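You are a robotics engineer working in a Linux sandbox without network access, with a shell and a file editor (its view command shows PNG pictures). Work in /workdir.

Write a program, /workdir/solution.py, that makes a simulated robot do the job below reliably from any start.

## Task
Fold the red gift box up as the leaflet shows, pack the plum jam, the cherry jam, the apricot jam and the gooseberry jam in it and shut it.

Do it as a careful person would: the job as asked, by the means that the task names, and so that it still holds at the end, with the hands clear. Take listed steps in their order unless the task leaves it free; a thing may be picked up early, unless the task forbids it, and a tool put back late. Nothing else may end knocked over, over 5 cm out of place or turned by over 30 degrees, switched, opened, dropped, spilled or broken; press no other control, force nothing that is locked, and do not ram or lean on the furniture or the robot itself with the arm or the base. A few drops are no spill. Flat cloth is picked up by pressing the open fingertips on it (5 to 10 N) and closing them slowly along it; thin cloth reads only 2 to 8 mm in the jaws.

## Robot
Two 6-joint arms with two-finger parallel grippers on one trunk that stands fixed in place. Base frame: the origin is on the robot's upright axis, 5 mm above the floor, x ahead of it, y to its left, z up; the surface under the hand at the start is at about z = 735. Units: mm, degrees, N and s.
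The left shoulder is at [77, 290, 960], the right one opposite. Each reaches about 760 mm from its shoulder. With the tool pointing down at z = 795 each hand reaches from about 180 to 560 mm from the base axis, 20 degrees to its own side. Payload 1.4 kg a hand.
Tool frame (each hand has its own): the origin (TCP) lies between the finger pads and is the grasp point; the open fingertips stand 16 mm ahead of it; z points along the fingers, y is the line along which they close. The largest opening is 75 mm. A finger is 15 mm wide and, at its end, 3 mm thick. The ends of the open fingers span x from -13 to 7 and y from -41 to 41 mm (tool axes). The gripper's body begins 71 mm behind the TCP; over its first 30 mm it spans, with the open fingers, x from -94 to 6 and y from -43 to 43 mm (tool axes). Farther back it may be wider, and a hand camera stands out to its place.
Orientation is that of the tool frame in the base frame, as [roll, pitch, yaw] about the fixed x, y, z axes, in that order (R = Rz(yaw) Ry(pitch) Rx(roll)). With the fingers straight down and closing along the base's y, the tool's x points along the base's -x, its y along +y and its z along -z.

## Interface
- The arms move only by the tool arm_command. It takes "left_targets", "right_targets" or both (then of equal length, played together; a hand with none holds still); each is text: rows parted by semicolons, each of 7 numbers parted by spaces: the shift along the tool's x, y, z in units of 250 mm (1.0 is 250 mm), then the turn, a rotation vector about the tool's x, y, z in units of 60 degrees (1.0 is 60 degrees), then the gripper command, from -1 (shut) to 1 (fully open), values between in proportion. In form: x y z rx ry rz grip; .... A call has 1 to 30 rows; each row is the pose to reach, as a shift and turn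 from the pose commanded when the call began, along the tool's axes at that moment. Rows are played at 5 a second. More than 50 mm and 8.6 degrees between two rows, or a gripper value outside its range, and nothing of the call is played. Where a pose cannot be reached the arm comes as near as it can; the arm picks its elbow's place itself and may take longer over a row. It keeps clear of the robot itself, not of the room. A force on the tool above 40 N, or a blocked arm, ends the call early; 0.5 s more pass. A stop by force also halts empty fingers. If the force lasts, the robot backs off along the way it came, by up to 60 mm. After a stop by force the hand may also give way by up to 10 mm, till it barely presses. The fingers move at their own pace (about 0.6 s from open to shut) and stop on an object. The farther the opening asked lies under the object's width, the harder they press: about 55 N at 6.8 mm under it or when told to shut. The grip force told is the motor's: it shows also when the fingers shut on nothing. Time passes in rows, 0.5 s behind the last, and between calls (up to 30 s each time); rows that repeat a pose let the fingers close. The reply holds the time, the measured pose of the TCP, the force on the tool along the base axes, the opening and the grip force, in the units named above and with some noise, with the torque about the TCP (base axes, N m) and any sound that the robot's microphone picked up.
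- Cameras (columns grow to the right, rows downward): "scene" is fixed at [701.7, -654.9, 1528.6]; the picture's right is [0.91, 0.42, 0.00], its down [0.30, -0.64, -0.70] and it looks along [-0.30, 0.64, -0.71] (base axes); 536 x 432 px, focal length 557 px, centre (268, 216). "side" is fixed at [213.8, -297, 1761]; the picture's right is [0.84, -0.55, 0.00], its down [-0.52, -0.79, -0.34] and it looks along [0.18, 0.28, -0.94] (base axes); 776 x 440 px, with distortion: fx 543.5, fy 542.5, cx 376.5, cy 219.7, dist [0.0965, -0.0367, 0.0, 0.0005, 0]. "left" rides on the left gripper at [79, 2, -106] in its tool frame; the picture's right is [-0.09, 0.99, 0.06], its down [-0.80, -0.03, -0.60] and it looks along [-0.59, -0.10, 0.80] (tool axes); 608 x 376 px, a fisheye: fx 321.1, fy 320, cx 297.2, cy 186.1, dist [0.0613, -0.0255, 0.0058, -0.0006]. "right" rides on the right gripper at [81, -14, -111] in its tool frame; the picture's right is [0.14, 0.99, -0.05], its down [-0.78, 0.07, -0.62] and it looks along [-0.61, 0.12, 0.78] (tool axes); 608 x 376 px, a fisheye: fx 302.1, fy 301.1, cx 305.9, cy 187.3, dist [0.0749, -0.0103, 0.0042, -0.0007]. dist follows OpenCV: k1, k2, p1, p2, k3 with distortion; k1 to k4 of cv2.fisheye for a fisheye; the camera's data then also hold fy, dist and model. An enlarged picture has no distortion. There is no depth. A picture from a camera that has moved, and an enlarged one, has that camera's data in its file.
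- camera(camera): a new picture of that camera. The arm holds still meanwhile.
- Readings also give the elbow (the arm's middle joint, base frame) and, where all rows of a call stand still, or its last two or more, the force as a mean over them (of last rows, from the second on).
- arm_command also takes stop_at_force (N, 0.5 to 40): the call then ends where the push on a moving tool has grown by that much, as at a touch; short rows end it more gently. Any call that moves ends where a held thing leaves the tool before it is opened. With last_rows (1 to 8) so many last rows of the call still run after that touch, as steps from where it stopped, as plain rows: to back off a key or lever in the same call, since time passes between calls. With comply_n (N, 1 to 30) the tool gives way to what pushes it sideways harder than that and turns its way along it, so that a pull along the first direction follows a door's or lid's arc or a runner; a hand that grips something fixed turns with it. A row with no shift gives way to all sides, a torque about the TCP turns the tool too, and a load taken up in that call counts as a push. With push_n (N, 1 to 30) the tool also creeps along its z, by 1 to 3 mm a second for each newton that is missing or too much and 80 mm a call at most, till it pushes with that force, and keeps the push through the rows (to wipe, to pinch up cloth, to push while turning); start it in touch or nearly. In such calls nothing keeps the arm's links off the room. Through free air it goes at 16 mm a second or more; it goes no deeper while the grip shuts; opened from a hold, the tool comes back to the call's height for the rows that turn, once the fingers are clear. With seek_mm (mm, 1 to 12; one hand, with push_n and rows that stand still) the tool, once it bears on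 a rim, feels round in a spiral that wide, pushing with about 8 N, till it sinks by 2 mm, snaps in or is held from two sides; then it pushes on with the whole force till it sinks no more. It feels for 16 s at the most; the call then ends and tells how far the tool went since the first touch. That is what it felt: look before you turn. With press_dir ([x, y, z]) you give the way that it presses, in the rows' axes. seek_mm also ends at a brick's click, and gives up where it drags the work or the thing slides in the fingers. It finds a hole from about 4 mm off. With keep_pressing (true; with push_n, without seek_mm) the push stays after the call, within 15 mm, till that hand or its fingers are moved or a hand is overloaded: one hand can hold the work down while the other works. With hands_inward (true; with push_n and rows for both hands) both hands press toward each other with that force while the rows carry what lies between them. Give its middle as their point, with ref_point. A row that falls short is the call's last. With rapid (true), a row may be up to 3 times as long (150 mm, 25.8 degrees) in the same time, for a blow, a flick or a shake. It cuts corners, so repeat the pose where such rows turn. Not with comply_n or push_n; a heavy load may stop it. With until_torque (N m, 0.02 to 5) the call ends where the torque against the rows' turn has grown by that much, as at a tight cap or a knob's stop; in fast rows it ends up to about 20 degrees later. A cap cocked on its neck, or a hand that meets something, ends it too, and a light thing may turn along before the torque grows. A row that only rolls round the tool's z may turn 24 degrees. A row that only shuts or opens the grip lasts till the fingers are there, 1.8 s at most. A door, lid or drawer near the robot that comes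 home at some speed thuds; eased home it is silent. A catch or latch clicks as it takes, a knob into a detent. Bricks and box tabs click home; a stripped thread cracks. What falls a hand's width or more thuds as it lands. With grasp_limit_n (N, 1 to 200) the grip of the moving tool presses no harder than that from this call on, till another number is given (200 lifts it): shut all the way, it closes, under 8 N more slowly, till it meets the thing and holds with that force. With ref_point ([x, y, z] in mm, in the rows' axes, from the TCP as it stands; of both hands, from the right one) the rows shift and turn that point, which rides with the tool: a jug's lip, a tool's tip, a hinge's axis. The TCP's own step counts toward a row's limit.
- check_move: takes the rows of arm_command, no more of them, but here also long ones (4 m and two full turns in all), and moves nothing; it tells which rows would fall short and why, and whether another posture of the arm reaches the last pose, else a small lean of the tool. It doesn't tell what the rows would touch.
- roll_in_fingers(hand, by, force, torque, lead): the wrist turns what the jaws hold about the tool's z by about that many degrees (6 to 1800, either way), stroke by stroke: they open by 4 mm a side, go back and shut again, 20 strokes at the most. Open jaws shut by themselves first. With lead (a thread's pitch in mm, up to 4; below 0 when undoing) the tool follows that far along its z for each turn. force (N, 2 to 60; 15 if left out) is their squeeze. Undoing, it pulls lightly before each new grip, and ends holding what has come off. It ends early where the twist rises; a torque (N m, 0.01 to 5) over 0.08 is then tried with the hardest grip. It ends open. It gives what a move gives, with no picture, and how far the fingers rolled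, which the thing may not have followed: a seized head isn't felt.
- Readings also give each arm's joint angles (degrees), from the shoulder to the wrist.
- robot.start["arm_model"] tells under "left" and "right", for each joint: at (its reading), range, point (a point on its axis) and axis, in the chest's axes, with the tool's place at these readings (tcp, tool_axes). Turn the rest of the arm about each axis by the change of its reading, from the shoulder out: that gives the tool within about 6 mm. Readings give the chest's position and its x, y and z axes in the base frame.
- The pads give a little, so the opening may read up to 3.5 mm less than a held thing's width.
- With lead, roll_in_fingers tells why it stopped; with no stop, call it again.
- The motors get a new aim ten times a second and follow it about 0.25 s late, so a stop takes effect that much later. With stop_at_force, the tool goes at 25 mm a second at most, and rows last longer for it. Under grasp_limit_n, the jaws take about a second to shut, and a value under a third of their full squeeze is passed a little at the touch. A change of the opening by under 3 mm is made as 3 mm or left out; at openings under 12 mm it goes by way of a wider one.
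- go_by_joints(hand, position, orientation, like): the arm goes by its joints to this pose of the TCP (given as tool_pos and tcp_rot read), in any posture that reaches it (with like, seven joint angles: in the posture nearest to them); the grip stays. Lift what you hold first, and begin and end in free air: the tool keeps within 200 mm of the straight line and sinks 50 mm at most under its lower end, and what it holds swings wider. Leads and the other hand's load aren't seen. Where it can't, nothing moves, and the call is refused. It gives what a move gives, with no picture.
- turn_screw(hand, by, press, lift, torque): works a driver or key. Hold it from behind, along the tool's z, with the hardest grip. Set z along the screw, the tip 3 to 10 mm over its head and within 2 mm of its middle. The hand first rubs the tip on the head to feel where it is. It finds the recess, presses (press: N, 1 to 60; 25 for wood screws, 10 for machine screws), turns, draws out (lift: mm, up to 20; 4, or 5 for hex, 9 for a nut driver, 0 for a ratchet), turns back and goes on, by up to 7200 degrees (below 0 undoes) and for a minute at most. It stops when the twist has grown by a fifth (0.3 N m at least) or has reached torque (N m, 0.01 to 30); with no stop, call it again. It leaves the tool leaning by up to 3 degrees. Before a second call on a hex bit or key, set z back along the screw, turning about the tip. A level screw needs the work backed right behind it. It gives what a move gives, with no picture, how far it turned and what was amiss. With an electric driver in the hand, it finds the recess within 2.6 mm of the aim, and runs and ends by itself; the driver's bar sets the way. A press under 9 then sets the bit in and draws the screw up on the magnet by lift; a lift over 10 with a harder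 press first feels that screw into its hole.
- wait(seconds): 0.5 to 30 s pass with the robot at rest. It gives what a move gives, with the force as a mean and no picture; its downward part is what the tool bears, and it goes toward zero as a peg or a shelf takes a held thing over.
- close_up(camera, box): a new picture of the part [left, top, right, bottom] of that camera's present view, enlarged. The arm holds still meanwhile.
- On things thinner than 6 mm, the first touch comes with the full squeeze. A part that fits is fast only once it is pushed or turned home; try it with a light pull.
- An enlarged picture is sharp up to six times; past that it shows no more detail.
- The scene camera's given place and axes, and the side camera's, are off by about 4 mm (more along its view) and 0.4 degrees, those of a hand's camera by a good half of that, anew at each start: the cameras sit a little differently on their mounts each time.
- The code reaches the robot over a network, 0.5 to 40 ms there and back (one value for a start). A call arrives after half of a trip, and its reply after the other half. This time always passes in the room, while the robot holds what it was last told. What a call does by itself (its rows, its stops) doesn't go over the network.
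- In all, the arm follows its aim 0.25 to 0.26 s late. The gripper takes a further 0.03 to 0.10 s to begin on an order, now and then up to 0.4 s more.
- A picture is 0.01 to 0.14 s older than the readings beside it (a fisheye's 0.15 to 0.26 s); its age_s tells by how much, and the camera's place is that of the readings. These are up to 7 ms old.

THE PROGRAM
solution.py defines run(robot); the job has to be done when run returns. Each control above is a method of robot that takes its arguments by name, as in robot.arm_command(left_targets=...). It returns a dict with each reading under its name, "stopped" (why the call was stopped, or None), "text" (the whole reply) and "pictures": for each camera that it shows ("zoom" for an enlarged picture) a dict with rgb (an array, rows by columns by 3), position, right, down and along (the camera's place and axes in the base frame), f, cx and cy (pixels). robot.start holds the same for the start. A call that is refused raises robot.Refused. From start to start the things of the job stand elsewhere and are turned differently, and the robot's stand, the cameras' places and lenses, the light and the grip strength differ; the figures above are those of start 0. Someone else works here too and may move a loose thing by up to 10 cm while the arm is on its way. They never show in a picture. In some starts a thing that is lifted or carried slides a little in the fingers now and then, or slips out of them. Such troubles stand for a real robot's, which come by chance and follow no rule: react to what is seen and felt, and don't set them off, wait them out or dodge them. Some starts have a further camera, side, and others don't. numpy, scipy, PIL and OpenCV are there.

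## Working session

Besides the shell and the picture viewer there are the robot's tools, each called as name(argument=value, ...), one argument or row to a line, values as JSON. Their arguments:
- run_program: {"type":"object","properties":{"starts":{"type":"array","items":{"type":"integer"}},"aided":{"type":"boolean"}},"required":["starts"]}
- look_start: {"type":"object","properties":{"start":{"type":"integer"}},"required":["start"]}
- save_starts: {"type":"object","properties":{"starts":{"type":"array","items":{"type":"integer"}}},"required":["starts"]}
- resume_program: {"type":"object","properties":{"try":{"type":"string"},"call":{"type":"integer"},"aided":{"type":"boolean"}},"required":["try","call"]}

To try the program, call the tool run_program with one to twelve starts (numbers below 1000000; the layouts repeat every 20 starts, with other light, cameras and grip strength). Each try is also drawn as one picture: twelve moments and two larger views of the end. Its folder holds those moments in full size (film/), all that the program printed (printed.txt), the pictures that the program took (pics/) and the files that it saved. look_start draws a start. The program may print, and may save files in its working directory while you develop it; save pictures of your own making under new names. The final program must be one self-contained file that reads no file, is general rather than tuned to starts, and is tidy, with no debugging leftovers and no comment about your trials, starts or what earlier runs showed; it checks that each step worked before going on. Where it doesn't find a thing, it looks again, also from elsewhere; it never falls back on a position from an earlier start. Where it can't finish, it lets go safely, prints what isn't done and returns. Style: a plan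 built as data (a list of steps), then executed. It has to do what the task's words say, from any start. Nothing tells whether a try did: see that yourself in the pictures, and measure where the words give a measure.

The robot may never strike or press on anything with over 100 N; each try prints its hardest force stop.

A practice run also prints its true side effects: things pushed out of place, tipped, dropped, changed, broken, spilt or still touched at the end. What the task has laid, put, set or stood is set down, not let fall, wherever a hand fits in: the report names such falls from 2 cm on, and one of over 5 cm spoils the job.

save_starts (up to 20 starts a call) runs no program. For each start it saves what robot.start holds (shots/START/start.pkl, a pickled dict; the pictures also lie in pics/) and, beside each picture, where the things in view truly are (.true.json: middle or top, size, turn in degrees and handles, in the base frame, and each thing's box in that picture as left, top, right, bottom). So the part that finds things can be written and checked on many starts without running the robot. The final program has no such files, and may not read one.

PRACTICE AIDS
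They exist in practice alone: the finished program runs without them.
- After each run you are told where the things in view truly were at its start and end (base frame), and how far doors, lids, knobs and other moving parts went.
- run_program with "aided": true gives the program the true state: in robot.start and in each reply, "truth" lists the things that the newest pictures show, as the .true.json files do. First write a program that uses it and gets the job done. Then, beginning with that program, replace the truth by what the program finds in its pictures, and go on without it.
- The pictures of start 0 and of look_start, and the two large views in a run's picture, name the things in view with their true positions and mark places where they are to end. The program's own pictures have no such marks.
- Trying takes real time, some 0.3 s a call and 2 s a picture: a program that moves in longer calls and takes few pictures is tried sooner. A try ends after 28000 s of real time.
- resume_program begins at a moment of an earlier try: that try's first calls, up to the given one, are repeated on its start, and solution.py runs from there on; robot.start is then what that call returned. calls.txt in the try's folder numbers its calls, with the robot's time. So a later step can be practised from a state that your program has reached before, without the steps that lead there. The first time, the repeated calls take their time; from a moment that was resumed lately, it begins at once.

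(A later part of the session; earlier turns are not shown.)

```bash
cd /workdir && cat src/a_geom.py src/b_vision.py
```

```text
"""Fold the gift box up, pack the four jams in it and shut it.

Lengths are in mm, angles in degrees and forces in N. The box frame has its origin in the
middle of the box's floor; u points to the left side, v to the front wall and z up.
"""
import itertools
import re
from collections import namedtuple
from contextlib import contextmanager, suppress
from operator import itemgetter, methodcaller as do

import cv2
import numpy as np
from scipy.ndimage import map_coordinates
from scipy.spatial import ConvexHull
from scipy.spatial.distance import cdist
from scipy.spatial.transform import Rotation

# ---------------------------------------------------------------- geometry

X, Y, Z = np.eye(3)
NONE = np.zeros(3)
DOWN = np.diag([-1.0, 1.0, -1.0])
HANDS = ("left", "right")
first = itemgetter(0)


def sind(angle):
    return np.sin(np.radians(angle))


def cosd(angle):
    return np.cos(np.radians(angle))


def atan2d(y, x):
    return np.degrees(np.arctan2(y, x))


def wrap(angle):
    return (angle + 180) % 360 - 180


def norm(vectors):
    return np.linalg.norm(vectors, axis=-1)


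def unit(vectors):
    return vectors / (norm(vectors)[..., None] + 1e-12)


def turn(axis, angle):
    return cv2.Rodrigues(np.asarray(axis, float) * np.radians(angle))[0]


def rotvec(rotation):
    return Rotation.from_matrix(rotation).as_rotvec(degrees=True)


def pointing(yaw, tilt=0, toward=0):
    """A tool that points down, its camera looking along `yaw`, its fingers tilted `toward`."""
    return turn([sind(toward), -cosd(toward), 0], tilt) @ turn(Z, yaw) @ DOWN


def closing(along):
    """A tool that points down and closes along a level direction."""
    return np.column_stack([np.cross(Z, along), along, -Z])


def leaning(toward, angle):
    """The turn that leans the body of an upright tool toward a level direction."""
    return turn(np.cross(Z, toward), angle)


def twist(axis, point):
    """The motion of one degree about a line, as (shift of the origin, turn)."""
    return np.radians(np.r_[np.cross(point, axis), axis])


def free_moves(axes, point):
    return [np.r_[axis, NONE] for axis in axes.T] + [twist(axis, point) for axis in axes.T]


class Camera:
    """The lens and the place of the camera that took a picture."""

    def __init__(self, picture):
        self.place = np.array(picture["position"], float)
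        self.axes = np.array([picture["right"], picture["down"], picture["along"]], float).T
        self.focal = np.array([picture["f"], picture.get("fy", picture["f"])], float)
        self.centre = np.array([picture["cx"], picture["cy"]], float) - 0.5
        self.dist = None if picture.get("dist") is None else np.array(picture["dist"], float)
        self.fisheye = picture.get("model") == "fisheye"
        self.size = np.array(picture["rgb"].shape[1::-1])

    def project(self, points):
        x, y, z = np.moveaxis((np.asarray(points) - self.place) @ self.axes, -1, 0)
        if self.fisheye:
            radius = np.hypot(x, y) + 1e-9
            angle = np.minimum(np.arctan2(radius, z), 1.5)
            scale = angle * np.polyval(np.r_[self.dist[::-1], 1], angle**2) / radius
            a, b = x * scale, y * scale
        else:
            a, b = x / np.maximum(z, 1), y / np.maximum(z, 1)
            if self.dist is not None:
                k1, k2, p1, p2, k3 = self.dist
                r2 = np.minimum(a * a + b * b, 1)
                scale = 1 + r2 * (k1 + r2 * (k2 + r2 * k3))
                a, b = (a * scale + 2 * p1 * a * b + p2 * (r2 + 2 * a * a),
                        b * scale + p1 * (r2 + 2 * b * b) + 2 * p2 * a * b)
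        return np.stack([a, b], -1) * self.focal + self.centre

    def rays(self, pixels):
        flat = ((np.asarray(pixels, float) - self.centre) / self.focal).reshape(-1, 1, 2)
        if self.dist is not None:
            undistort = cv2.fisheye.undistortPoints if self.fisheye else cv2.undistortPoints
            flat = undistort(flat, np.eye(3), self.dist)
        rays = unit(np.c_[flat[:, 0], np.ones(len(flat))]) @ self.axes.T
        return rays.reshape(np.shape(pixels)[:-1] + (3,))


# ---------------------------------------------------------------- the arms

SHELF = np.array([[-160.0, -425, 800], [160, 425, 860]])  # the slab that carries both arms
MAST = np.array([[-20.0, 0, z, 45] for z in range(880, 1700, 50)])
JOINTS = [0, 1, 3, 4, 5, 6]
STIFFNESS = np.array([80, 80, 80, 10, 10, 10.0])  # N m per radian
FRICTION_LAG = np.array([0.27, 0.28, 0.28, 0.62, 0.72, 0.72])
LOAD_LAG = np.array([0.095, 0.095, 0.095, 0.25, 0.25, 0.25])  # per N m on the motor
UPPER_ARM, FOREARM, WRIST_DROP = 264.0, np.array([245.0, 0, 60]), 74.0
WRIST = np.array([-44.0, 0, -166.3])  # where the last two axes meet, in the tool frame
LINK_MASS = np.array([1.2, 0.85, 0.46, 0.35, 0.7])
TIP = np.array([0, 0, 16.0])
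HEEL = np.array([-87.0, 0, -71])  # the far edge of the gripper's body
OPEN = 75.0
# Balls (x, y, z, radius) that cover a finger, the gripper's body and the wrist motor.
FINGER_BALLS = np.array([[1, 1, 11, 5], [-3, 2, 0, 7], [-9, 3, -12, 10], [-3, 9, -28, 11],
                         [-28, 5, -32, 11], [-6, 16, -48, 15], [-62, 10, -52, 14]], float)
BODY_BALLS = np.array([[-14, 30, -72, 22], [-14, -30, -72, 22], [-80, 32, -70, 22],
                       [-80, -32, -70, 22], [-44, 0, -112, 36], [40, 0, -112, 12],
                       [89, 0, -116, 22], [-40, 0, -174, 38]], float)
MOTOR_BALLS = np.array([[68, 0, 0, 35], [64, 0, 26, 34], [10, 0, 68, 48]], float)
FINGER_HULL = np.array([[7, 0, 16], [-4, 0, 16], [7, 2, 16], [7, 8, -10], [7, 29, -48], [7, 29, -60],
                        [7, 0, -60], [-45, 0, -30], [-97, 0, -48], [-97, 29, -52]], float)
FINGER_PLANES = [ConvexHull(part).equations for part in (
    [[7, 0, 16], [-4, 0, 16], [7, 3, 16], [-4, 2, 16], [7, 0, -10], [7, 8, -10], [-27, 0, -10], [-27, 6, -10]],
    [[7, 0, -10], [7, 8, -10], [-27, 0, -10], [-27, 6, -10], [7, 0, -30], [7, 19, -30], [-45, 0, -30], [-45, 12, -30]],
    [[7, 0, -30], [7, 19, -30], [-45, 0, -30], [-45, 12, -30], *itertools.product((7, -97), (0, 29), (-48, -90))])]

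Frames = namedtuple("Frames", "tcp tool axes points wrist")


class Arm:
    """The kinematics of one arm; joint angles are taken as for the left one."""

    def __init__(self, hand, start):
        model = start["arm_model"][hand]
        self.hand = hand
        self.foot = np.r_[model["point"][0][:2], start["chest position"][2]]
        sign = 1 if hand == "left" else -1
        self.signs = np.array([sign, 1, 1, 1, sign, sign])
        limits = np.array([self.angles(ends) for ends in np.array(model["range"]).T])
        self.low, self.high = limits.min(0), limits.max(0)

    def angles(self, reading):
        middle = np.array([0, 0, 90, 90, 90, 0.0])
        return (np.asarray(reading, float)[JOINTS] - middle) * self.signs

    def forward(self, q):
        swing = turn(Z, -q[0])
        upper, fore, wrist = (swing @ turn(Y, pitch) for pitch in np.cumsum(q[1:4]))
        shoulder = self.foot + 20 * swing[:, 0]
        elbow = shoulder + UPPER_ARM * upper[:, 2]
        knuckle = elbow + fore @ FOREARM
        centre = knuckle - WRIST_DROP * wrist[:, 2]
        tool = wrist @ turn(X, q[4]) @ turn(Z, q[5]) @ DOWN
        across = swing[:, 1]
        axes = np.array([-Z, across, across, across, wrist[:, 0], -tool[:, 2]])
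        points = np.array([self.foot, shoulder, elbow, knuckle, centre, centre])
        return Frames(centre - tool @ WRIST, tool, axes, points, wrist)

    def inverse(self, tcp, tool):
        """Joint angles for a pose; they lie outside the limits where it can't be reached."""
        centre = tcp + tool @ WRIST - self.foot
        swing = atan2d(centre[1], centre[0])
        m = turn(Z, -swing) @ tool @ DOWN
        pitch = atan2d(m[0, 2], m[2, 2])
        out = np.hypot(*centre[:2]) - 20 + WRIST_DROP * sind(pitch)
        up = centre[2] + WRIST_DROP * cosd(pitch)
        span, fore = np.hypot(out, up), norm(FOREARM)
        lift, bend = np.degrees(np.arccos(np.clip(
            [(UPPER_ARM**2 + span**2 - fore**2) / (2 * UPPER_ARM * span),
             (span**2 - UPPER_ARM**2 - fore**2) / (2 * UPPER_ARM * fore)], -1, 1)))
        shoulder = atan2d(out, up) - lift
        elbow = bend - atan2d(FOREARM[0], FOREARM[2])
        return np.array([-swing, shoulder, elbow, pitch - shoulder - elbow,
                         np.degrees(np.arcsin(-m[1, 2])), atan2d(m[1, 0], m[1, 1])])

    def rows(self, start, end):
        """The fewest even steps between two postures of which each fits into a row."""
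        for count in itertools.count(int(abs(end - start).max() / 9) + 1):
            postures = np.linspace(start, end, count + 1)
            frames = [self.forward(q) for q in postures]
            if all(norm(b.tcp - a.tcp) < 40 and norm(rotvec(b.tool @ a.tool.T)) < 8
                   for a, b in zip(frames, frames[1:])):
                return postures[1:]

    def slack(self, q):
        """How far the joints stay from their limits, from a stretched elbow and from folding into the arm's foot."""
        return min(np.min(q - self.low), np.min(self.high - q), q[2] + 62, q[1] + 62)

    def weight_torque(self, q):
        frames = self.forward(q)
        _, shoulder, elbow, knuckle, centre, _ = frames.points
        masses = np.array([(shoulder + elbow) / 2, (elbow + knuckle) / 2, centre + 60 * frames.wrist[:, 0],
                           centre, centre + frames.tool @ [10, 0, 75]])
        first = [0, 0, 1, 2, 3, 4]
        arms = [LINK_MASS[k:] @ (masses[k:] - point) for k, point in zip(first, frames.points)]
        return np.sum(np.cross(arms, -0.00981 * Z) * frames.axes, 1)

    def levers(self, q, at=TIP):
        """Rows that turn a force at a point of the tool into joint torques (N m)."""
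        frames = self.forward(q)
        return np.cross(frames.axes, frames.tcp + frames.tool @ at - frames.points) / 1000


def arm_balls(frames, gap):
    """Balls that cover an arm; those of the fingers come first."""
    finger = FINGER_BALLS + [0, gap / 2, 0, 0]
    hand = np.vstack([finger, finger * [1, -1, 1, 1], BODY_BALLS])
    _, shoulder, elbow, knuckle, centre, _ = frames.points
    links = np.vstack([np.linspace(knuckle, elbow, 6)[1:], np.linspace(elbow, shoulder, 6)[1:]])
    return np.vstack([np.c_[hand[:, :3] @ frames.tool.T + frames.tcp, hand[:, 3]],
                      np.c_[MOTOR_BALLS[:, :3] @ frames.wrist.T + centre, MOTOR_BALLS[:, 3]],
                      np.c_[links, [42, 44, 50, 62, 55, 48, 48, 48, 48, 55]]])


def gap_between(balls, others):
    return np.min(cdist(balls[:, :3], others[:, :3]) - balls[:, None, 3] - others[:, 3])


def gap_to_points(frames, gap, points):
    """How far an arm stays from some points."""
    body = arm_balls(frames, gap)[2 * len(FINGER_BALLS):]
    local = (points - frames.tcp) @ frames.tool
    local[:, 1] = abs(local[:, 1]) - gap / 2
    fingers = [(local @ planes[:, :3].T + planes[:, 3]).max(1) for planes in FINGER_PLANES]
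    return min(np.min(fingers, initial=99), np.min(cdist(points, body[:, :3]) - body[:, 3], initial=99))


def gap_to_shelf(balls):
    outside = np.maximum(SHELF[0] - balls[:, :3], balls[:, :3] - SHELF[1])
    return np.min(norm(np.maximum(outside, 0)) + np.minimum(outside.max(1), 0) - balls[:, 3])


# ---------------------------------------------------------------- the box

HALF_CARD = 1.5
# A panel hinges on its parent along the line through `pivot`; flat, it reaches out along `out`.
Panel = namedtuple("Panel", "parent pivot out outline")


def mirrored(half):
    return half + [(-u, v) for u, v in reversed(half)]


def make_panels():
    panels = {
        "floor": Panel(None, NONE, X, mirrored([(91.5, -76.6), (91.5, 76.5)])),
        "front": Panel("floor", 76.5 * Y, Y, mirrored([(93.2, 76.5), (93.2, 127.6)])),
        "top": Panel("front", 127.6 * Y, Y, mirrored([(89.2, 127.6), (89.2, 134.2)])),
        "inner": Panel("top", 134.2 * Y, Y, mirrored([(89, 134.2), (86, 183.8), (67, 183.8), (65, 186.7),
                                                      (35, 186.7), (33, 183.8)])),
        "back": Panel("floor", -76.6 * Y, -Y, mirrored([(91.7, -127.8), (91.7, -76.6)])),
        "lid": Panel("back", -127.8 * Y, -Y, mirrored([(88, -270.7), (88, -127.8)])),
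        "flap": Panel("lid", -270.7 * Y, -Y, mirrored([(70.5, -314.3), (82.3, -270.7)])),
    }
    side = [(91.5, -74), (142.8, -74), (142.8, 74), (91.5, 74)]
    ear = [(95, 73.2), (141, 73.2), (141, 114), (131, 132.7), (95, 132.7)]
    wing = [(87, -264.8), (129.7, -248.7), (129.7, -181.5), (118.5, -160), (112, -150), (104, -141.5),
            (94, -135.7), (87, -134.5)]
    for name, s in (("left", 1), ("right", -1)):
        def placed(outline, t=1):
            return [(s * u, t * v) for u, v in outline][::s * t]
        panels[f"{name} side"] = Panel("floor", 91.5 * s * X, s * X, placed(side))
        panels[f"{name} front ear"] = Panel(f"{name} side", 73.2 * Y, Y, placed(ear))
        panels[f"{name} back ear"] = Panel(f"{name} side", -73.2 * Y, -Y, placed(ear, -1))
        panels[f"{name} wing"] = Panel("lid", 87 * s * X, s * X, placed(wing))
    return panels


def rim_points(panel, spacing=4.0):
    """Points along a flat panel's outline, with the outward direction at each."""
    corners = np.c_[panel.outline, np.zeros(len(panel.outline))]
    points, outward = [], []
    for a, b in zip(corners, np.roll(corners, -1, 0)):
        count = int(norm(b - a) / spacing)
        points += [a + (b - a) * (k + 0.5) / count for k in range(count)]
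        outward += [np.cross(unit(b - a), Z)] * count
    return np.array(points), np.array(outward)


def face_points(panel, spacing=12.0):
    outline = np.array(panel.outline, np.float32)
    grid = itertools.product(*(np.linspace(a + 3, b - 3, max(1, round((b - a) / spacing)))
                               for a, b in zip(outline.min(0), outline.max(0))))
    return np.array([(u, v, 0) for u, v in grid if cv2.pointPolygonTest(outline, (u, v), True) > 2])


PANELS = make_panels()
HINGES = list(PANELS)[1:]
WALLS = [name for name in PANELS if "side" in name or "ear" in name]
RIMS = {name: rim_points(panel) for name, panel in PANELS.items()}
FACES = {name: face_points(panel) for name, panel in PANELS.items()}


def lineage(name):
    """The hinges between the floor and a panel."""
    return [] if name == "floor" else lineage(PANELS[name].parent) + [name]


class Box:
    """The box at one place with its hinges at given angles."""

    def __init__(self, place, yaw, angles):
        self.place, self.yaw, self.angles = np.array(place, float), float(yaw), dict(angles)
        self.pose, self.axes = np.r_[self.place[:2], yaw], turn(Z, yaw)
        self.frames = {"floor": (self.axes, self.place)}
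        for name in HINGES:
            panel = PANELS[name]
            axes, origin = self.frames[panel.parent]
            bent = axes @ turn((panel.out[1], -panel.out[0], 0), self.angles[name])
            self.frames[name] = (bent, origin + (axes - bent) @ panel.pivot)
< truncated lines 334-357 >
...f.on(name, FACES[name]) for name in names])

    def standing(self, names=PANELS):
        points = self.cloud(["floor", *names])
        return points[points[:, 2] > self.place[2] + 5]

# ---------------------------------------------------------------- seeing

def sample(image, pixels, outside=np.nan, order=1):
    return map_coordinates(image, [pixels[..., 1], pixels[..., 0]], order=order, cval=outside)


class View:
    """One picture, with how much each pixel looks like card and what the robot hides in it."""

    COARSE = 4

    def __init__(self, source, picture, joints, gaps):
        self.source, self.picture, self.joints, self.gaps = source, picture, dict(joints), dict(gaps)
        self.rgb = cv2.GaussianBlur(picture["rgb"].astype(np.float32), (0, 0), 0.7)
        red, green = self.rgb[..., 0], self.rgb[..., 1]
        self.redness = (red - green) / (red + green + 8)
        self.camera = Camera(picture)
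        self.depth = self.card = None
        self.play = np.zeros(6)

    def prepare(self, balls, on_card):
        """Mask what the robot hides, and take the card's colour from the given points."""
        camera = self.camera
        grid = np.stack(np.meshgrid(*(np.arange(0, n + self.COARSE, self.COARSE) for n in camera.size)), -1)
        rays = camera.rays(grid)
        to_balls = balls[:, :3] - camera.place
        along = rays @ to_balls.T
        hit = (norm(to_balls) ** 2 - along**2 < (balls[:, 3] + 7) ** 2) & (along > 0)
        depth = np.where(hit, along - balls[:, 3], 1e4).min(-1)
        walls = (SHELF + [[-4], [4]] - camera.place) / (rays[..., None, :] + 1e-9)
        enter, leave = walls.min(-2).max(-1), walls.max(-2).min(-1)
        depth = np.where((enter < leave) & (enter > 0), np.minimum(enter, depth), depth).astype(np.float32)
        for hull in self.own_hand:
            cv2.fillConvexPoly(depth, cv2.convexHull(np.round(hull / self.COARSE).astype(np.int32)), 0)
        self.depth = cv2.erode(depth, np.ones((5, 5), np.uint8))
        seen = sample(self.redness, camera.project(on_card))[self.shows(on_card)]
        level = np.median(seen[seen > 0.16]) if np.sum(seen > 0.16) > 10 else 0.3
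        self.card = self.redness / level

    def shows(self, points, pixels=None):
        pixels = self.camera.project(points) if pixels is None else pixels
        inside = np.all((pixels > 3) & (pixels < self.camera.size - 4), -1)
        return inside & (sample(self.depth, pixels / self.COARSE, 0, 0) > norm(points - self.camera.place))

    def votes(self, points):
        """1 where the picture shows card at a point, -1 where it shows none, 0 where it can't tell."""
        pixels = self.camera.project(points)
        return np.clip(4 * sample(self.card, pixels, 0) - 2.4, -1, 1) * self.shows(points, pixels)

    def rim(self, points, outward, normal):
        """Rim points moved onto the face that is seen, their pixels, and the outward way there."""
        facing = np.sum((self.camera.place - points) * normal, -1, keepdims=True)
        points = points + HALF_CARD * np.sign(facing) * normal
        pixels = self.camera.project(points)
        way = unit(self.camera.project(points + np.cross(normal, outward)) - pixels)[..., ::-1] * [1, -1]
        way *= np.sign(np.sum((self.camera.project(points + outward) - pixels) * way, -1, keepdims=True))
        return points, pixels, way

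    def silhouette(self, box):
        mask = np.zeros(self.card.shape, np.uint8)
        for name, side in itertools.product(PANELS, (HALF_CARD, -HALF_CARD)):
            pixels = self.camera.project(box.on(name, RIMS[name][0] + side * Z))
            cv2.fillPoly(mask, [np.round(np.clip(pixels, -3000, 3000) * 4).astype(np.int32)], 1, shift=2)
        return mask

    def outline_matches(self, box, names, reach):
        """For the model's outline: panel, point, outward way and pixels to the edge in the picture."""
        panel = np.concatenate([[name] * len(RIMS[name][0]) for name in names])
        parts = [(box.on(name, RIMS[name][0]), RIMS[name][1] @ box.frames[name][0].T,
                  np.tile(box.frames[name][0][:, 2], (len(RIMS[name][0]), 1))) for name in names]
        points, pixels, way = self.rim(*(np.vstack(part) for part in zip(*parts)))
        scale = self.camera.focal[0] / norm(points - self.camera.place)
        mask = self.silhouette(box)
        keep = self.shows(points, pixels)
        for step in (2 + 3 * scale, 5 + 5 * scale):
            keep &= sample(mask, pixels + step[:, None] * way, 1, 0) == 0
        panel, points, pixels, way, scale = (a[keep] for a in (panel, points, pixels, way, scale))
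        span = np.ceil(max(2.5, reach * np.median(np.r_[scale, 1]))) + 4
        steps = np.arange(-span, span + 0.1, 0.5)
        line = pixels[:, None] + steps[:, None] * way[:, None]
        card = sample(self.card, line)
        colour = sample(self.rgb[..., 0] - self.rgb[..., 1], line)
        drop = np.nan_to_num(colour[:, 6:-10] - colour[:, 10:-6])
        inner, outer = card[:, :-16], card[:, 16:]
        strength = np.where((inner > 0.65) & (outer < 0.6) & (inner - outer > 0.4), drop, 0)
        strength *= sample(self.depth, line[:, 8:-8] / self.COARSE, 0, 0) > norm(points - self.camera.place)[:, None]
        best = np.clip(np.argmax(strength / (1 + (steps[8:-8] / span) ** 2), 1), 1, drop.shape[1] - 2)
        before, peak, after = (drop[np.arange(len(best)), best + k] for k in (-1, 0, 1))
        shift = np.clip((after - before) / (4 * np.maximum(2 * peak - before - after, 1e-3)), -0.5, 0.5)
        found = strength[np.arange(len(best)), best] > 4
        return panel, points, way, np.where(found, steps[8:-8][best] + shift, np.nan), scale

    def rim_support(self, points, outward, normal):
        """How well the picture bears out rims at these points: by an outline or by a cut edge."""
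        face, pixels, way = self.rim(points, outward, normal)
        inner, outer = (np.clip(sample(self.card, pixels + k * way, 0), 0, 1) for k in (-3, 3))
        middle = self.camera.project(points)
        width = np.sum((middle - pixels) * way, -1, keepdims=True)
        left, cut, right = (sample(self.card, middle + k * (abs(width) + 3) * way, 0) for k in (-1, 0, 1))
        flank = np.minimum(left, right)
        groove = np.clip(4 * (flank - cut) / np.maximum(flank, 0.7) - 0.2, 0, 1) * (flank > 0.6)
        return np.maximum(np.clip(2 * (inner - outer) - 0.6, 0, 1), groove * (width[..., 0] > 0.3)) * self.shows(face, pixels)


class World:
    """A Gaussian estimate of the box and of the errors of the arms and the cameras."""

    SPREAD = {
        "box": [20, 20, 8, 6],
        "hinges": [0.05] * len(HINGES),
        "scene": [4, 4, 7, 0.4, 0.4, 0.4],
        "side": [4, 4, 7, 0.4, 0.4, 0.4],
        **{hand: [1.5, 1.5, 2, 0.25, 0.25, 0.25] for hand in HANDS},
        **{hand + " joints": [0.3, 0.3, 0.3, 2.5, 2.5, 2.5] for hand in HANDS},
        **{hand + " foot": [15, 15, 15, 0.6, 0.6, 0.3] for hand in HANDS},
    }
    PLAY = 0.13
    SAG = np.array([0, 0, 0, 0.33, 0.33, 0.33])  # degrees per N m that the motors don't see

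    def __init__(self, arms, table):
        self.arms = arms
        ends = np.cumsum([len(spread) for spread in self.SPREAD.values()])
        self.slot = {name: np.arange(end - len(self.SPREAD[name]), end) for name, end in zip(self.SPREAD, ends)}
        self.slot.update(zip(HINGES, self.slot["hinges"]))
        self.mean = np.zeros(ends[-1])
        self.mean[2] = table + HALF_CARD
        info = np.diag(np.concatenate(list(self.SPREAD.values())) ** -2.0)
        for hand in HANDS:  # an arm's errors nearly cancel at the fingers
            frames = self.frames(hand, np.zeros(6))
            moves = self.arm_moves(hand, frames)
            shifts = (moves[:, :3] + np.cross(moves[:, 3:], frames.tcp)) / 4
            info += shifts @ shifts.T
        self.cov = np.linalg.inv(info)

    def __getitem__(self, name):
        return self.mean[self.slot[name]]

    @property
    def box(self):
        return Box(self.mean[:3], self.mean[3], zip(HINGES, self["hinges"]))

    @contextmanager
    def supposing(self, pose):
        """Plan as if the box stood elsewhere."""
        real = self.mean
        self.mean = np.r_[pose[:2], real[2], pose[2], real[4:]]
        try:
            yield self.box
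        finally:
            self.mean = real

    def forget(self, index, value, spread):
        self.cov[index, :] = self.cov[:, index] = 0
        self.cov[index, index] = spread**2
        self.mean[index] = value

    def joint_error(self, hand, q):
        return self[hand + " joints"] + self.SAG * self.arms[hand].weight_torque(q)

    def frames(self, hand, q):
        """Where an arm truly is when its joints read so."""
        arm, (shift, tilt) = self.arms[hand], self[hand + " foot"].reshape(2, 3)
        tcp, tool, axes, points, wrist = arm.forward(q + self.joint_error(hand, q))
        tilt = turn(tilt, 1)
        shift = shift + arm.foot - tilt @ arm.foot
        return Frames(tilt @ tcp + shift, tilt @ tool, axes @ tilt.T, points @ tilt.T + shift, tilt @ wrist)

    def joints_for(self, hand, tcp, tool):
        arm, (shift, tilt) = self.arms[hand], self[hand + " foot"].reshape(2, 3)
        back = turn(tilt, -1)
        q = arm.inverse(back @ (tcp - shift - arm.foot) + arm.foot, back @ tool)
        return q - self.joint_error(hand, q)

    def arm_moves(self, hand, frames):
        """How each unknown would move a hand."""
        moves = np.zeros((len(self.mean), 6))
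        moves[self.slot[hand + " joints"]] = [twist(*line) for line in zip(frames.axes, frames.points)]
        moves[self.slot[hand + " foot"]] = free_moves(np.eye(3), frames.points[0])
        return moves

    def place_camera(self, view):
        """Put the view's camera where it truly is; return how each unknown would move it."""
        camera = view.camera = Camera(view.picture)
        moves, joints = np.zeros((len(self.mean), 6)), np.zeros((6, 6))
        if view.source in HANDS:
            q = view.joints[view.source]
            read, true = self.arms[view.source].forward(q), self.frames(view.source, q + view.play)
            change = true.tool @ read.tool.T
            camera.place, camera.axes = true.tcp + change @ (camera.place - read.tcp), change @ camera.axes
            moves = self.arm_moves(view.source, true)
            joints = moves[self.slot[view.source + " joints"]]
        mount = self[view.source]
        camera.place = camera.place + camera.axes @ mount[:3]
        camera.axes = camera.axes @ turn(mount[3:], 1)
        moves[self.slot[view.source]] = free_moves(camera.axes, camera.place)
        return moves, joints

    def prepare(self, view, on_card, others=()):
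        balls, view.own_hand = [MAST, *others], []
        for hand, arm in self.arms.items():
            q, gap = view.joints[hand], view.gaps[hand]
            if hand != view.source:
                balls.append(arm_balls(self.frames(hand, q), gap))
                continue
            frames, finger = arm.forward(q), FINGER_HULL + [0, gap / 2, 0]
            rail = np.array([[x, y, z] for x, z in ((7, -56), (7, -120)) for y in (-55, -25, 0, 25, 55)])
            view.own_hand = [Camera(view.picture).project(hull @ frames.tool.T + frames.tcp)
                             for hull in (finger, finger * [1, -1, 1], rail)]
        self.place_camera(view)
        view.prepare(np.vstack(balls), on_card)

    def locate(self, views, centre, reach, yaws, names=PANELS):
        """Search the table for the place where the box covers most of the red in the views."""
        cell, storey = 5, 12
        shape = Box(NONE, 0, self.box.angles).cloud(names)[::2]
        count = round(reach / cell)
        half = count + int(norm(shape[:, :2]).max() / cell) + 2
        grid = cell * np.stack(np.meshgrid(*[np.arange(-half, half + 1)] * 2, [0], indexing="ij"), -1)[:, :, 0]
        levels = np.round(shape[:, 2] / storey).astype(int)
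        votes = {level: sum(view.votes(grid + [*centre[:2], self.mean[2] + storey * level]) for view in views)
                 for level in set(levels)}
        best = []
        for yaw in yaws:
            cells = np.round(shape @ turn(Z, yaw).T / cell).astype(int) + half - count
            score = sum(votes[level][i:i + 2 * count + 1, j:j + 2 * count + 1]
                        for (i, j, _), level in zip(cells, levels))
            shift = cell * (np.array(np.unravel_index(score.argmax(), score.shape)) - count)
            best.append((score.max() / len(shape), *(centre[:2] + shift), wrap(yaw)))
        score, *pose = max(best)
        for index, value, spread in zip((0, 1, 3), pose, (15, 15, 5)):
            self.forget(index, value, spread)
        return score

    def fit(self, views, names=PANELS, reaches=(16, 10, 6, 3, 2, 2), start=None):
        """Fit the estimate to the card's outline; return the share of the outline that was found."""
        size = len(self.mean)
        prior = np.r_[self.mean, np.zeros(6 * len(views))]
        prior_info = np.diag(np.r_[np.zeros(size), np.full(6 * len(views), self.PLAY**-2)])
        prior_info[:size, :size] = np.linalg.inv(self.cov)
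        state = np.concatenate([self.mean if start is None else start] + [view.play for view in views])
        self.mean = state[:size]
        for k, view in enumerate(views):
            view.play = state[size + 6 * k:size + 6 * k + 6]
        for reach in reaches:
            info, pull, box, close = prior_info.copy(), prior_info @ (prior - state), self.box, []
            for k, view in enumerate(views):
                moves = np.zeros((len(state), 6))
                moves[:size], moves[size + 6 * k:size + 6 * k + 6] = (-m for m in self.place_camera(view))
                moves[:3, :3], moves[3] = np.eye(3), twist(Z, box.place)
                moves[self.slot["hinges"]] = [twist(*box.hinge(name)) for name in HINGES]
                panel, points, way, miss, scale = view.outline_matches(box, names, reach)
                view.close = abs(miss) < np.maximum(1.5, 2 * scale)
                close += list(view.close)
                here = view.camera.project(points)
                slope = np.stack([np.sum((view.camera.project(points + e) - here) * way, 1) for e in (X, Y, Z)], 1)
                rows = np.c_[slope, np.cross(points, slope)] @ moves.T
                for name in HINGES:
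                    rows[:, self.slot[name]] *= np.isin(panel, [n for n in names if name in lineage(n)])
                noise = np.hypot(0.5, scale * max(0.4, reach / 4))
                weight = np.nan_to_num(1 / (1 + (miss / noise) ** 2) / (2 * np.hypot(0.4, scale * reach / 6)) ** 2)
                info += rows.T @ (rows * weight[:, None])
                pull += rows.T @ np.nan_to_num(miss * weight)
            state += np.linalg.solve(info, pull)
        self.cov = np.linalg.inv(info)[:size, :size]
        for view in views:
            self.place_camera(view)
        return np.sum(close) / max(len(close), 60)
```

```bash
cd /workdir && sed -n 325,362p src/a_geom.py; cat src/c_motion.py src/d_watch.py
```

```text
    def __init__(self, place, yaw, angles):
        self.place, self.yaw, self.angles = np.array(place, float), float(yaw), dict(angles)
        self.pose, self.axes = np.r_[self.place[:2], yaw], turn(Z, yaw)
        self.frames = {"floor": (self.axes, self.place)}
        for name in HINGES:
            panel = PANELS[name]
            axes, origin = self.frames[panel.parent]
            bent = axes @ turn((panel.out[1], -panel.out[0], 0), self.angles[name])
            self.frames[name] = (bent, origin + (axes - bent) @ panel.pivot)

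    def bent(self, angles):
        return Box(self.place, self.yaw, {**self.angles, **angles})

    def moved(self, pose):
        return Box([*pose[:2], self.place[2]], pose[2], self.angles)

    def at(self, u, v, z):
        return self.place + self.axes @ [u, v, z]

    def local(self, points):
        return (points - self.place) @ self.axes

    def on(self, name, flat):
        """Where points of the flat blank lie now."""
        axes, origin = self.frames[name]
        return np.asarray(flat, float) @ axes.T + origin

    def hinge(self, name):
        panel = PANELS[name]
        return self.frames[name][0] @ np.cross(panel.out, Z), self.on(name, panel.pivot)

    def cloud(self, names=PANELS):
        return np.vstack([self.on(name, FACES[name]) for name in names])

    def standing(self, names=PANELS):
        points = self.cloud(["floor", *names])
        return points[points[:, 2] > self.place[2] + 5]

# ---------------------------------------------------------------- moving

def other(hand):
    return HANDS[hand == "left"]


class Trouble(Exception):
    """A step didn't go as planned."""


class NoRoom(Trouble):
    """An arm can't get where it is needed."""


class Aim(namedtuple("Aim", "point tool gap finger force", defaults=(0, 0, NONE))):
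    """Where a fingertip (-1 or 1; 0 is between both) or the "heel" is to be, and how hard it pushes."""

    @property
    def offset(self):
        return HEEL if self.finger == "heel" else TIP + Y * self.finger * self.gap / 2

    @property
    def tcp(self):
        return self.point - self.tool @ self.offset

    def but(self, **changes):
        return self._replace(**changes)

    def by(self, finger):
        return self.but(finger=finger, point=self.tcp + self.tool @ self.but(finger=finger).offset)

    def shifted(self, shift):
        return self.but(point=self.point + shift, force=NONE)

    def carried(self, box, moved):
        return self.but(point=moved.at(*box.local(self.point)), tool=moved.axes @ box.axes.T @ self.tool)

    def backed(self, distance):
        return self.shifted(-distance * self.tool[:, 2])

    def steps_to(self, end, stride):
        start = self.by(end.finger)
        spin = rotvec(end.tool @ start.tool.T)
        count = max(norm(end.point - start.point) / stride, norm(spin) / min(stride, 6),
                    norm(end.force - start.force) / 5, abs(end.gap - start.gap) / 15, 1)
        return [Aim(start.point + f * (end.point - start.point), turn(spin, f) @ start.tool,
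                    start.gap + f * (end.gap - start.gap), end.finger, start.force + f * (end.force - start.force))
                for f in np.linspace(0, 1, int(np.ceil(count)) + 1)[1:]]


class Hand:
    """What one hand was last told."""

    def __init__(self, arm, start):
        self.told = arm.angles(start[arm.hand + "_joint angles"])
        frames = arm.forward(self.told)
        self.aim = Aim(frames.tcp + frames.tool @ TIP, frames.tool, OPEN)
        self.drift = np.zeros(6)
        self.known = False


class Rig:
    """The robot, moved in true coordinates with its errors, friction and softness made up for."""

    def __init__(self, robot):
        self.robot, self.reading = robot, dict(robot.start)
        self.fixed = {name: picture for name, picture in robot.start["pictures"].items() if name not in HANDS}
        self.arms = {hand: Arm(hand, robot.start) for hand in HANDS}
        self.hands = {hand: Hand(self.arms[hand], robot.start) for hand in HANDS}
        self.world = World(self.arms, table=739)
        self.things = {}  # points on all that must not be touched, by name
        self.cargo = np.zeros((0, 3))  # points on the packed jars, in the box frame
        self.carrying = None  # the hand that holds a jar

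    def call(self, control, **arguments):
        reply = getattr(self.robot, control)(**arguments)
        self.reading.update(reply)
        return reply

    def wait(self, seconds):
        self.call("wait", seconds=seconds)

    def joints(self, hand):
        return self.arms[hand].angles(self.reading[hand + "_joint angles"])

    def gap(self, hand):
        return max(0.0, float(self.reading[hand + "_finger_gap"]))

    def where(self, hand, finger=0):
        frames = self.world.frames(hand, self.joints(hand))
        return Aim(frames.tcp + frames.tool @ TIP, frames.tool, self.gap(hand)).by(finger)

    def solve(self, hand, aim):
        return self.world.joints_for(hand, aim.tcp, aim.tool)

    def mate_balls(self, hand, aim=None):
        mate = other(hand)
        q, gap = (self.joints(mate), self.gap(mate)) if aim is None else (self.solve(mate, aim), aim.gap)
        return arm_balls(self.arms[mate].forward(q), gap)

    def allowance(self, hand, q, gap, mate):
        """How far a posture is from being refused; a degree short of a joint's limit counts as 2 mm."""
        balls = arm_balls(self.arms[hand].forward(q), gap)
        return min(2 * self.arms[hand].slack(q) - 4, gap_to_shelf(balls) - 16,
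                   gap_between(balls, mate) - 10, gap_between(balls, MAST))

    def obstacles(self, panels):
        box = self.world.box
        cargo = [box.on("floor", self.cargo)] * ("floor" in panels)
        return np.vstack([box.standing(panels), *self.things.values(), *cargo])

    def room_at(self, hand, q, gap, mate, obstacles):
        frames = self.world.frames(hand, q)
        balls = arm_balls(frames, gap)
        body = balls[2 * len(FINGER_BALLS):]
        return min(self.allowance(hand, q, gap, mate), gap_to_shelf(balls) - 6,
                   gap_to_points(frames, gap, obstacles) + 3, np.min(body[:, 2] - body[:, 3]) - self.world.mean[2])

    def room(self, hand, aims, beside=None, spare=()):
        """The least room at some aims, with the other hand where it is or `beside`, and panels to `spare`."""
        least, mate, obstacles = np.inf, self.mate_balls(hand, beside), self.obstacles(spare)
        for aim in aims:
            q = self.solve(hand, aim)
            least = min(least, self.room_at(hand, q, aim.gap, mate, obstacles))
            if aim.force.any():
                least = min(least, q[2] + 48, self.allowance(hand, q + self.give(hand, q, aim), aim.gap, mate))
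            if least < -15:
                break
        return least

    def give(self, hand, q, aim):
        """How far the joints have to be told beyond a posture for the hand to push as aimed."""
        return np.degrees(self.arms[hand].levers(q, aim.offset) @ aim.force / STIFFNESS)

    def lag(self, hand, q, aim):
        arm = self.arms[hand]
        return FRICTION_LAG + LOAD_LAG * abs(arm.levers(q, aim.offset) @ aim.force - arm.weight_torque(q))

    def play(self, hand, postures, **options):
        """Run the arm through (joint angles, opening) pairs, a row each unless they lie too far apart."""
        arm, state = self.arms[hand], self.hands[hand]
        postures = [(np.clip(q, arm.low + 0.5, arm.high - 0.5), gap) for q, gap in postures]
        while postures:
            starts = [state.told] + [q for q, _ in postures]
            postures = [(step, gap) for start, (q, gap) in zip(starts, postures) for step in arm.rows(start, q)]
            origin, rows = arm.forward(state.told), []
            for q, gap in postures[:30]:
                frames = arm.forward(q)
                row = np.r_[(frames.tcp - origin.tcp) @ origin.tool / 250, rotvec(origin.tool.T @ frames.tool) / 60,
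                            np.clip(2 * gap / OPEN - 1, -1, 1)]
                rows.append(" ".join(f"{value:.6f}" for value in row))
            try:
                reply = self.call("arm_command", **{hand + "_targets": "; ".join(rows)}, **options)
                stop = reply["stopped"] or "out of reach" * ("out of reach" in reply["text"])
            except self.robot.Refused as refusal:
                state.aim = self.where(hand)
                raise Trouble(f"a move was refused: {refusal}") from refusal
            state.told, played = q, len(rows)
            if "left the tool" in stop and not self.carrying:  # only card that slid between the jaws
                self.regain(hand)
                self.regain(other(hand), self.hands[other(hand)].told)
                played = int(re.search(r"row (\d+)|$", stop)[1] or 1)
            elif stop:
                self.carrying = None if "left the tool" in stop else self.carrying
                for name, each in self.hands.items():
                    each.told, each.aim, each.known = self.joints(name), self.where(name), False
                raise Trouble(f"the {hand} arm stopped: {stop}")
            postures = postures[played:]

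    def posture(self, hand, aim, before):
        """What to tell the joints for an aim, and where they should then be."""
        state, q = self.hands[hand], self.solve(hand, aim)
        state.drift = np.clip(state.drift + (q - before) / 0.15, -1, 1)
        return q + self.lag(hand, q, aim) * state.drift + self.give(hand, q, aim), q

    def move(self, hand, *aims, stride=15, rest=1, jaws=None, **options):
        """Go straight through the aims; `jaws` is an opening to ask for in place of theirs."""
        state, rows = self.hands[hand], []
        q = self.solve(hand, state.aim)
        for aim in aims:
            for step in state.aim.steps_to(aim, stride):
                told, q = self.posture(hand, step, q)
                rows.append((told, step.gap if jaws is None else jaws))
            state.aim = aim
        self.play(hand, rows + rows[-1:] * rest, **options)

    def settle(self, hand, ways=np.eye(3), within=1.8, jaws=None):
        """Ease out what friction and swing have left of the last move, along the ways that matter."""
        state = self.hands[hand]
        for _ in range(4):
            now, goal = self.joints(hand), self.solve(hand, state.aim)
            if norm(np.atleast_2d(ways) @ (self.where(hand).tcp - state.aim.tcp)) < within:
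                break
            off = abs(goal - now) > 0.4 * FRICTION_LAG
            state.drift = np.where(off, np.sign(goal - now), state.drift / 2)
            lag = self.lag(hand, goal, state.aim) * state.drift
            ramp = np.linspace(now + 0.8 * lag, np.where(off, goal + 1.15 * lag, now + lag), 3)
            self.play(hand, [(q, state.aim.gap if jaws is None else jaws) for q in ramp])

    def air(self, hand, postures, gap):
        """The least free air round the arm and what it carries in some postures."""
        mate, obstacles = self.mate_balls(hand), self.obstacles(PANELS)
        frames = [self.world.frames(hand, q) for q in postures]
        tcps = np.array([each.tcp for each in frames])
        return min(min(self.room_at(hand, q, gap, mate, obstacles[:0]) for q in postures),
                   min(gap_to_points(each, gap, obstacles) for each in frames) - 8,
                   cdist(tcps, obstacles).min(initial=99) - (38 if self.carrying else 10),
                   tcps[:, 2].min() - self.world.mean[2] - 25)

    def travel(self, hand, aim, insist=False, **options):
        """Go through free air to an aim, by a detour if the direct way is blocked."""
        state = self.hands[hand]
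        if not state.known:
            self.regain(hand)
        start, end, gap = self.solve(hand, state.aim), self.solve(hand, aim), max(aim.gap, state.aim.gap)
        lifts = [np.array([side, *lift, 0, 0, 0]) for side in (0, -15 * self.arms[hand].signs[0])
                 for lift in ((-8, 2), (-16, 4), (-12, -10), (-28, 7), (-22, -20), (-38, -15))]
        ways = [[start, end]] + [[start, start + lift, end + lift, end] for lift in lifts]
        ways += [[start, start + lift, self.solve(hand, self.parked(hand)), end + lift, end] for lift in lifts[:2]]
        wanted, rated = min(6, self.air(hand, [start, end], gap)), []
        for way in ways:
            steps = [np.linspace(a, b, int(abs(a - b).max() / 4) + 3) for a, b in zip(way, way[1:])]
            rated.append((self.air(hand, np.vstack(steps)[1:-1], gap), way))
            if rated[-1][0] >= wanted:
                break
        air, way = max(rated, key=first)
        if air < wanted - 12 and not insist:
            raise NoRoom(f"no free way for the {hand} arm")
        jaws = options.pop("jaws", aim.gap)
        state.aim = aim
        told, _ = self.posture(hand, aim, way[-2])
        self.play(hand, [(q, jaws) for q in way[1:-1] + [told] * 2], **options)

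    def regain(self, hand, then=None):
        """A stop leaves the commanded pose unknown; give one outright, and go on to a posture."""
        state, arm = self.hands[hand], self.arms[hand]
        state.told, state.known = self.joints(hand), False
        q = np.clip(state.told, arm.low + 3, arm.high - 3)
        frames = arm.forward(q)
        angles = Rotation.from_matrix(frames.tool).as_euler("xyz", degrees=True)
        with suppress(self.robot.Refused):
            self.call("go_by_joints", hand=hand, position=frames.tcp.tolist(), orientation=angles.tolist())
            state.told, state.known = q, True
        if then is not None:
            self.play(hand, [(step, state.aim.gap) for step in np.linspace(state.told, then, 5)[1:]])

    def parked(self, hand):
        side = self.arms[hand].signs[0]
        return Aim(np.array([300, 440 * side, 950.0]), pointing(25 * side, 10, 25 * side))

    def park(self, *hands):
        for hand in hands:
            if norm(self.hands[hand].aim.point - self.parked(hand).point) > 1 or not self.hands[hand].known:
                self.travel(hand, self.parked(hand).but(gap=self.hands[hand].aim.gap), insist=True)

    def bearing(self, hand, point):
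        reach = point - self.arms[hand].foot
        return atan2d(reach[1], reach[0])

    def snap(self, source, around=None):
        """A new view; of a fixed camera, the part that holds the given points."""
        if around is None:
            picture = self.call("camera", camera=source)["pictures"][source]
        else:
            camera = Camera(self.fixed[source])
            pixels = camera.project(around)
            half = np.max(np.ptp(pixels, axis=0) / camera.size) * camera.size / 2 + 28
            middle = np.clip((pixels.min(0) + pixels.max(0)) / 2, 20, camera.size - 20)
            part = np.clip([middle - half, middle + half], 0, camera.size).ravel()
            picture = self.call("close_up", camera=source, box=[int(edge) for edge in part])["pictures"]["zoom"]
        return View(source, picture, {hand: self.joints(hand) for hand in HANDS}, {hand: self.gap(hand) for hand in HANDS})

    def peer(self, hand, target, yaw, tilt, toward, height):
        """Take a hand camera's picture of a target; the angles count from the arm's own bearing."""
        bearing = self.bearing(hand, target)
        for lean, share in itertools.product((0, 10, 20, 30), (1, 0.7, 0.3)):
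            tool = (turn([sind(bearing), -cosd(bearing), 0], lean)
                    @ pointing(bearing + share * yaw, tilt, bearing + share * toward))
            aim = Aim(target - tool @ [-25, 0, height], tool)
            if self.room(hand, [aim]) > 5:
                self.travel(hand, aim)
                self.wait(1)
                return self.snap(hand)
        raise NoRoom(f"the {hand} camera can't be brought into view")


# ---------------------------------------------------------------- looking

JAMS = ("plum", "cherry", "apricot", "gooseberry")


class Watcher(Rig):
    """The robot, keeping track of the box and the jars."""

    # Offset along the blank, yaw, tilt, way of the tilt and height of the views that gauge an arm.
    GAUGE_VIEWS = [(0, 0, 15, 0, 230), (0, 80, 25, 70, 190), (40, 35, 40, 0, 170),
                   (30, 60, 25, -60, 200), (0, -80, 25, -70, 190), (-40, -60, 25, 60, 200)]

    def __init__(self, robot):
        super().__init__(robot)
        self.table_edge = None
        self.jars, self.jar_size = {}, np.array([43.0, 41.0])

    def jar_points(self, centre):
        return centre + [[cosd(a), sind(a), z] for a in range(0, 360, 30) for z in (0, 1)] * self.jar_size[[0, 0, 1]] / 2

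    def glance(self, hand, names):
        """A hand camera's view along the box at some of its panels."""
        box = self.world.box
        target = box.at(0, *box.local(box.cloud(names).mean(0))[1:])
        along = box.yaw - 90 * self.arms[hand].signs[0] - self.bearing(hand, target)
        return self.peer(hand, target, along, 15, along, 230)

    def survey(self):
        """Find the flat blank, and gauge the cameras and both arms on its outline."""
        world = self.world
        self.park(*HANDS)
        views = [self.snap(source) for source in self.fixed]
        table = np.array(list(itertools.product(range(150, 560, 10), range(-450, 350, 10), [world.mean[2]])))
        for view in views:
            world.prepare(view, table)
        if world.locate(views, table.mean(0), 300, range(-180, 180, 5)) < 0.3:
            raise Trouble("the blank isn't in sight")
        prior = world.mean.copy(), world.cov.copy()
        views = [self.snap(source, world.box.cloud()) for source in self.fixed]
        for view in views:
            world.prepare(view, world.box.cloud())
        world.fit(views)
        for hand in HANDS:
            box = world.box
            middle = min((20, -90), key=lambda v: norm(box.at(0, v, 0) - self.arms[hand].foot))
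            for along, *angles in self.GAUGE_VIEWS:
                with suppress(Trouble):
                    views.append(self.peer(hand, box.at(0, middle + along, 0), *angles))
                    world.prepare(views[-1], world.box.cloud())
                    world.fit(views[-1:], reaches=(25, 16, 10, 6, 3, 2))
            self.park(hand)
        start = world.mean.copy()
        world.mean, world.cov = prior
        if world.fit(views, reaches=(6, 4, 3, 2, 1.5), start=start) < 0.85:
            raise Trouble("the pictures of the blank don't agree")
        self.table_edge = world.box.cloud()[:, 0].min() - 8
```

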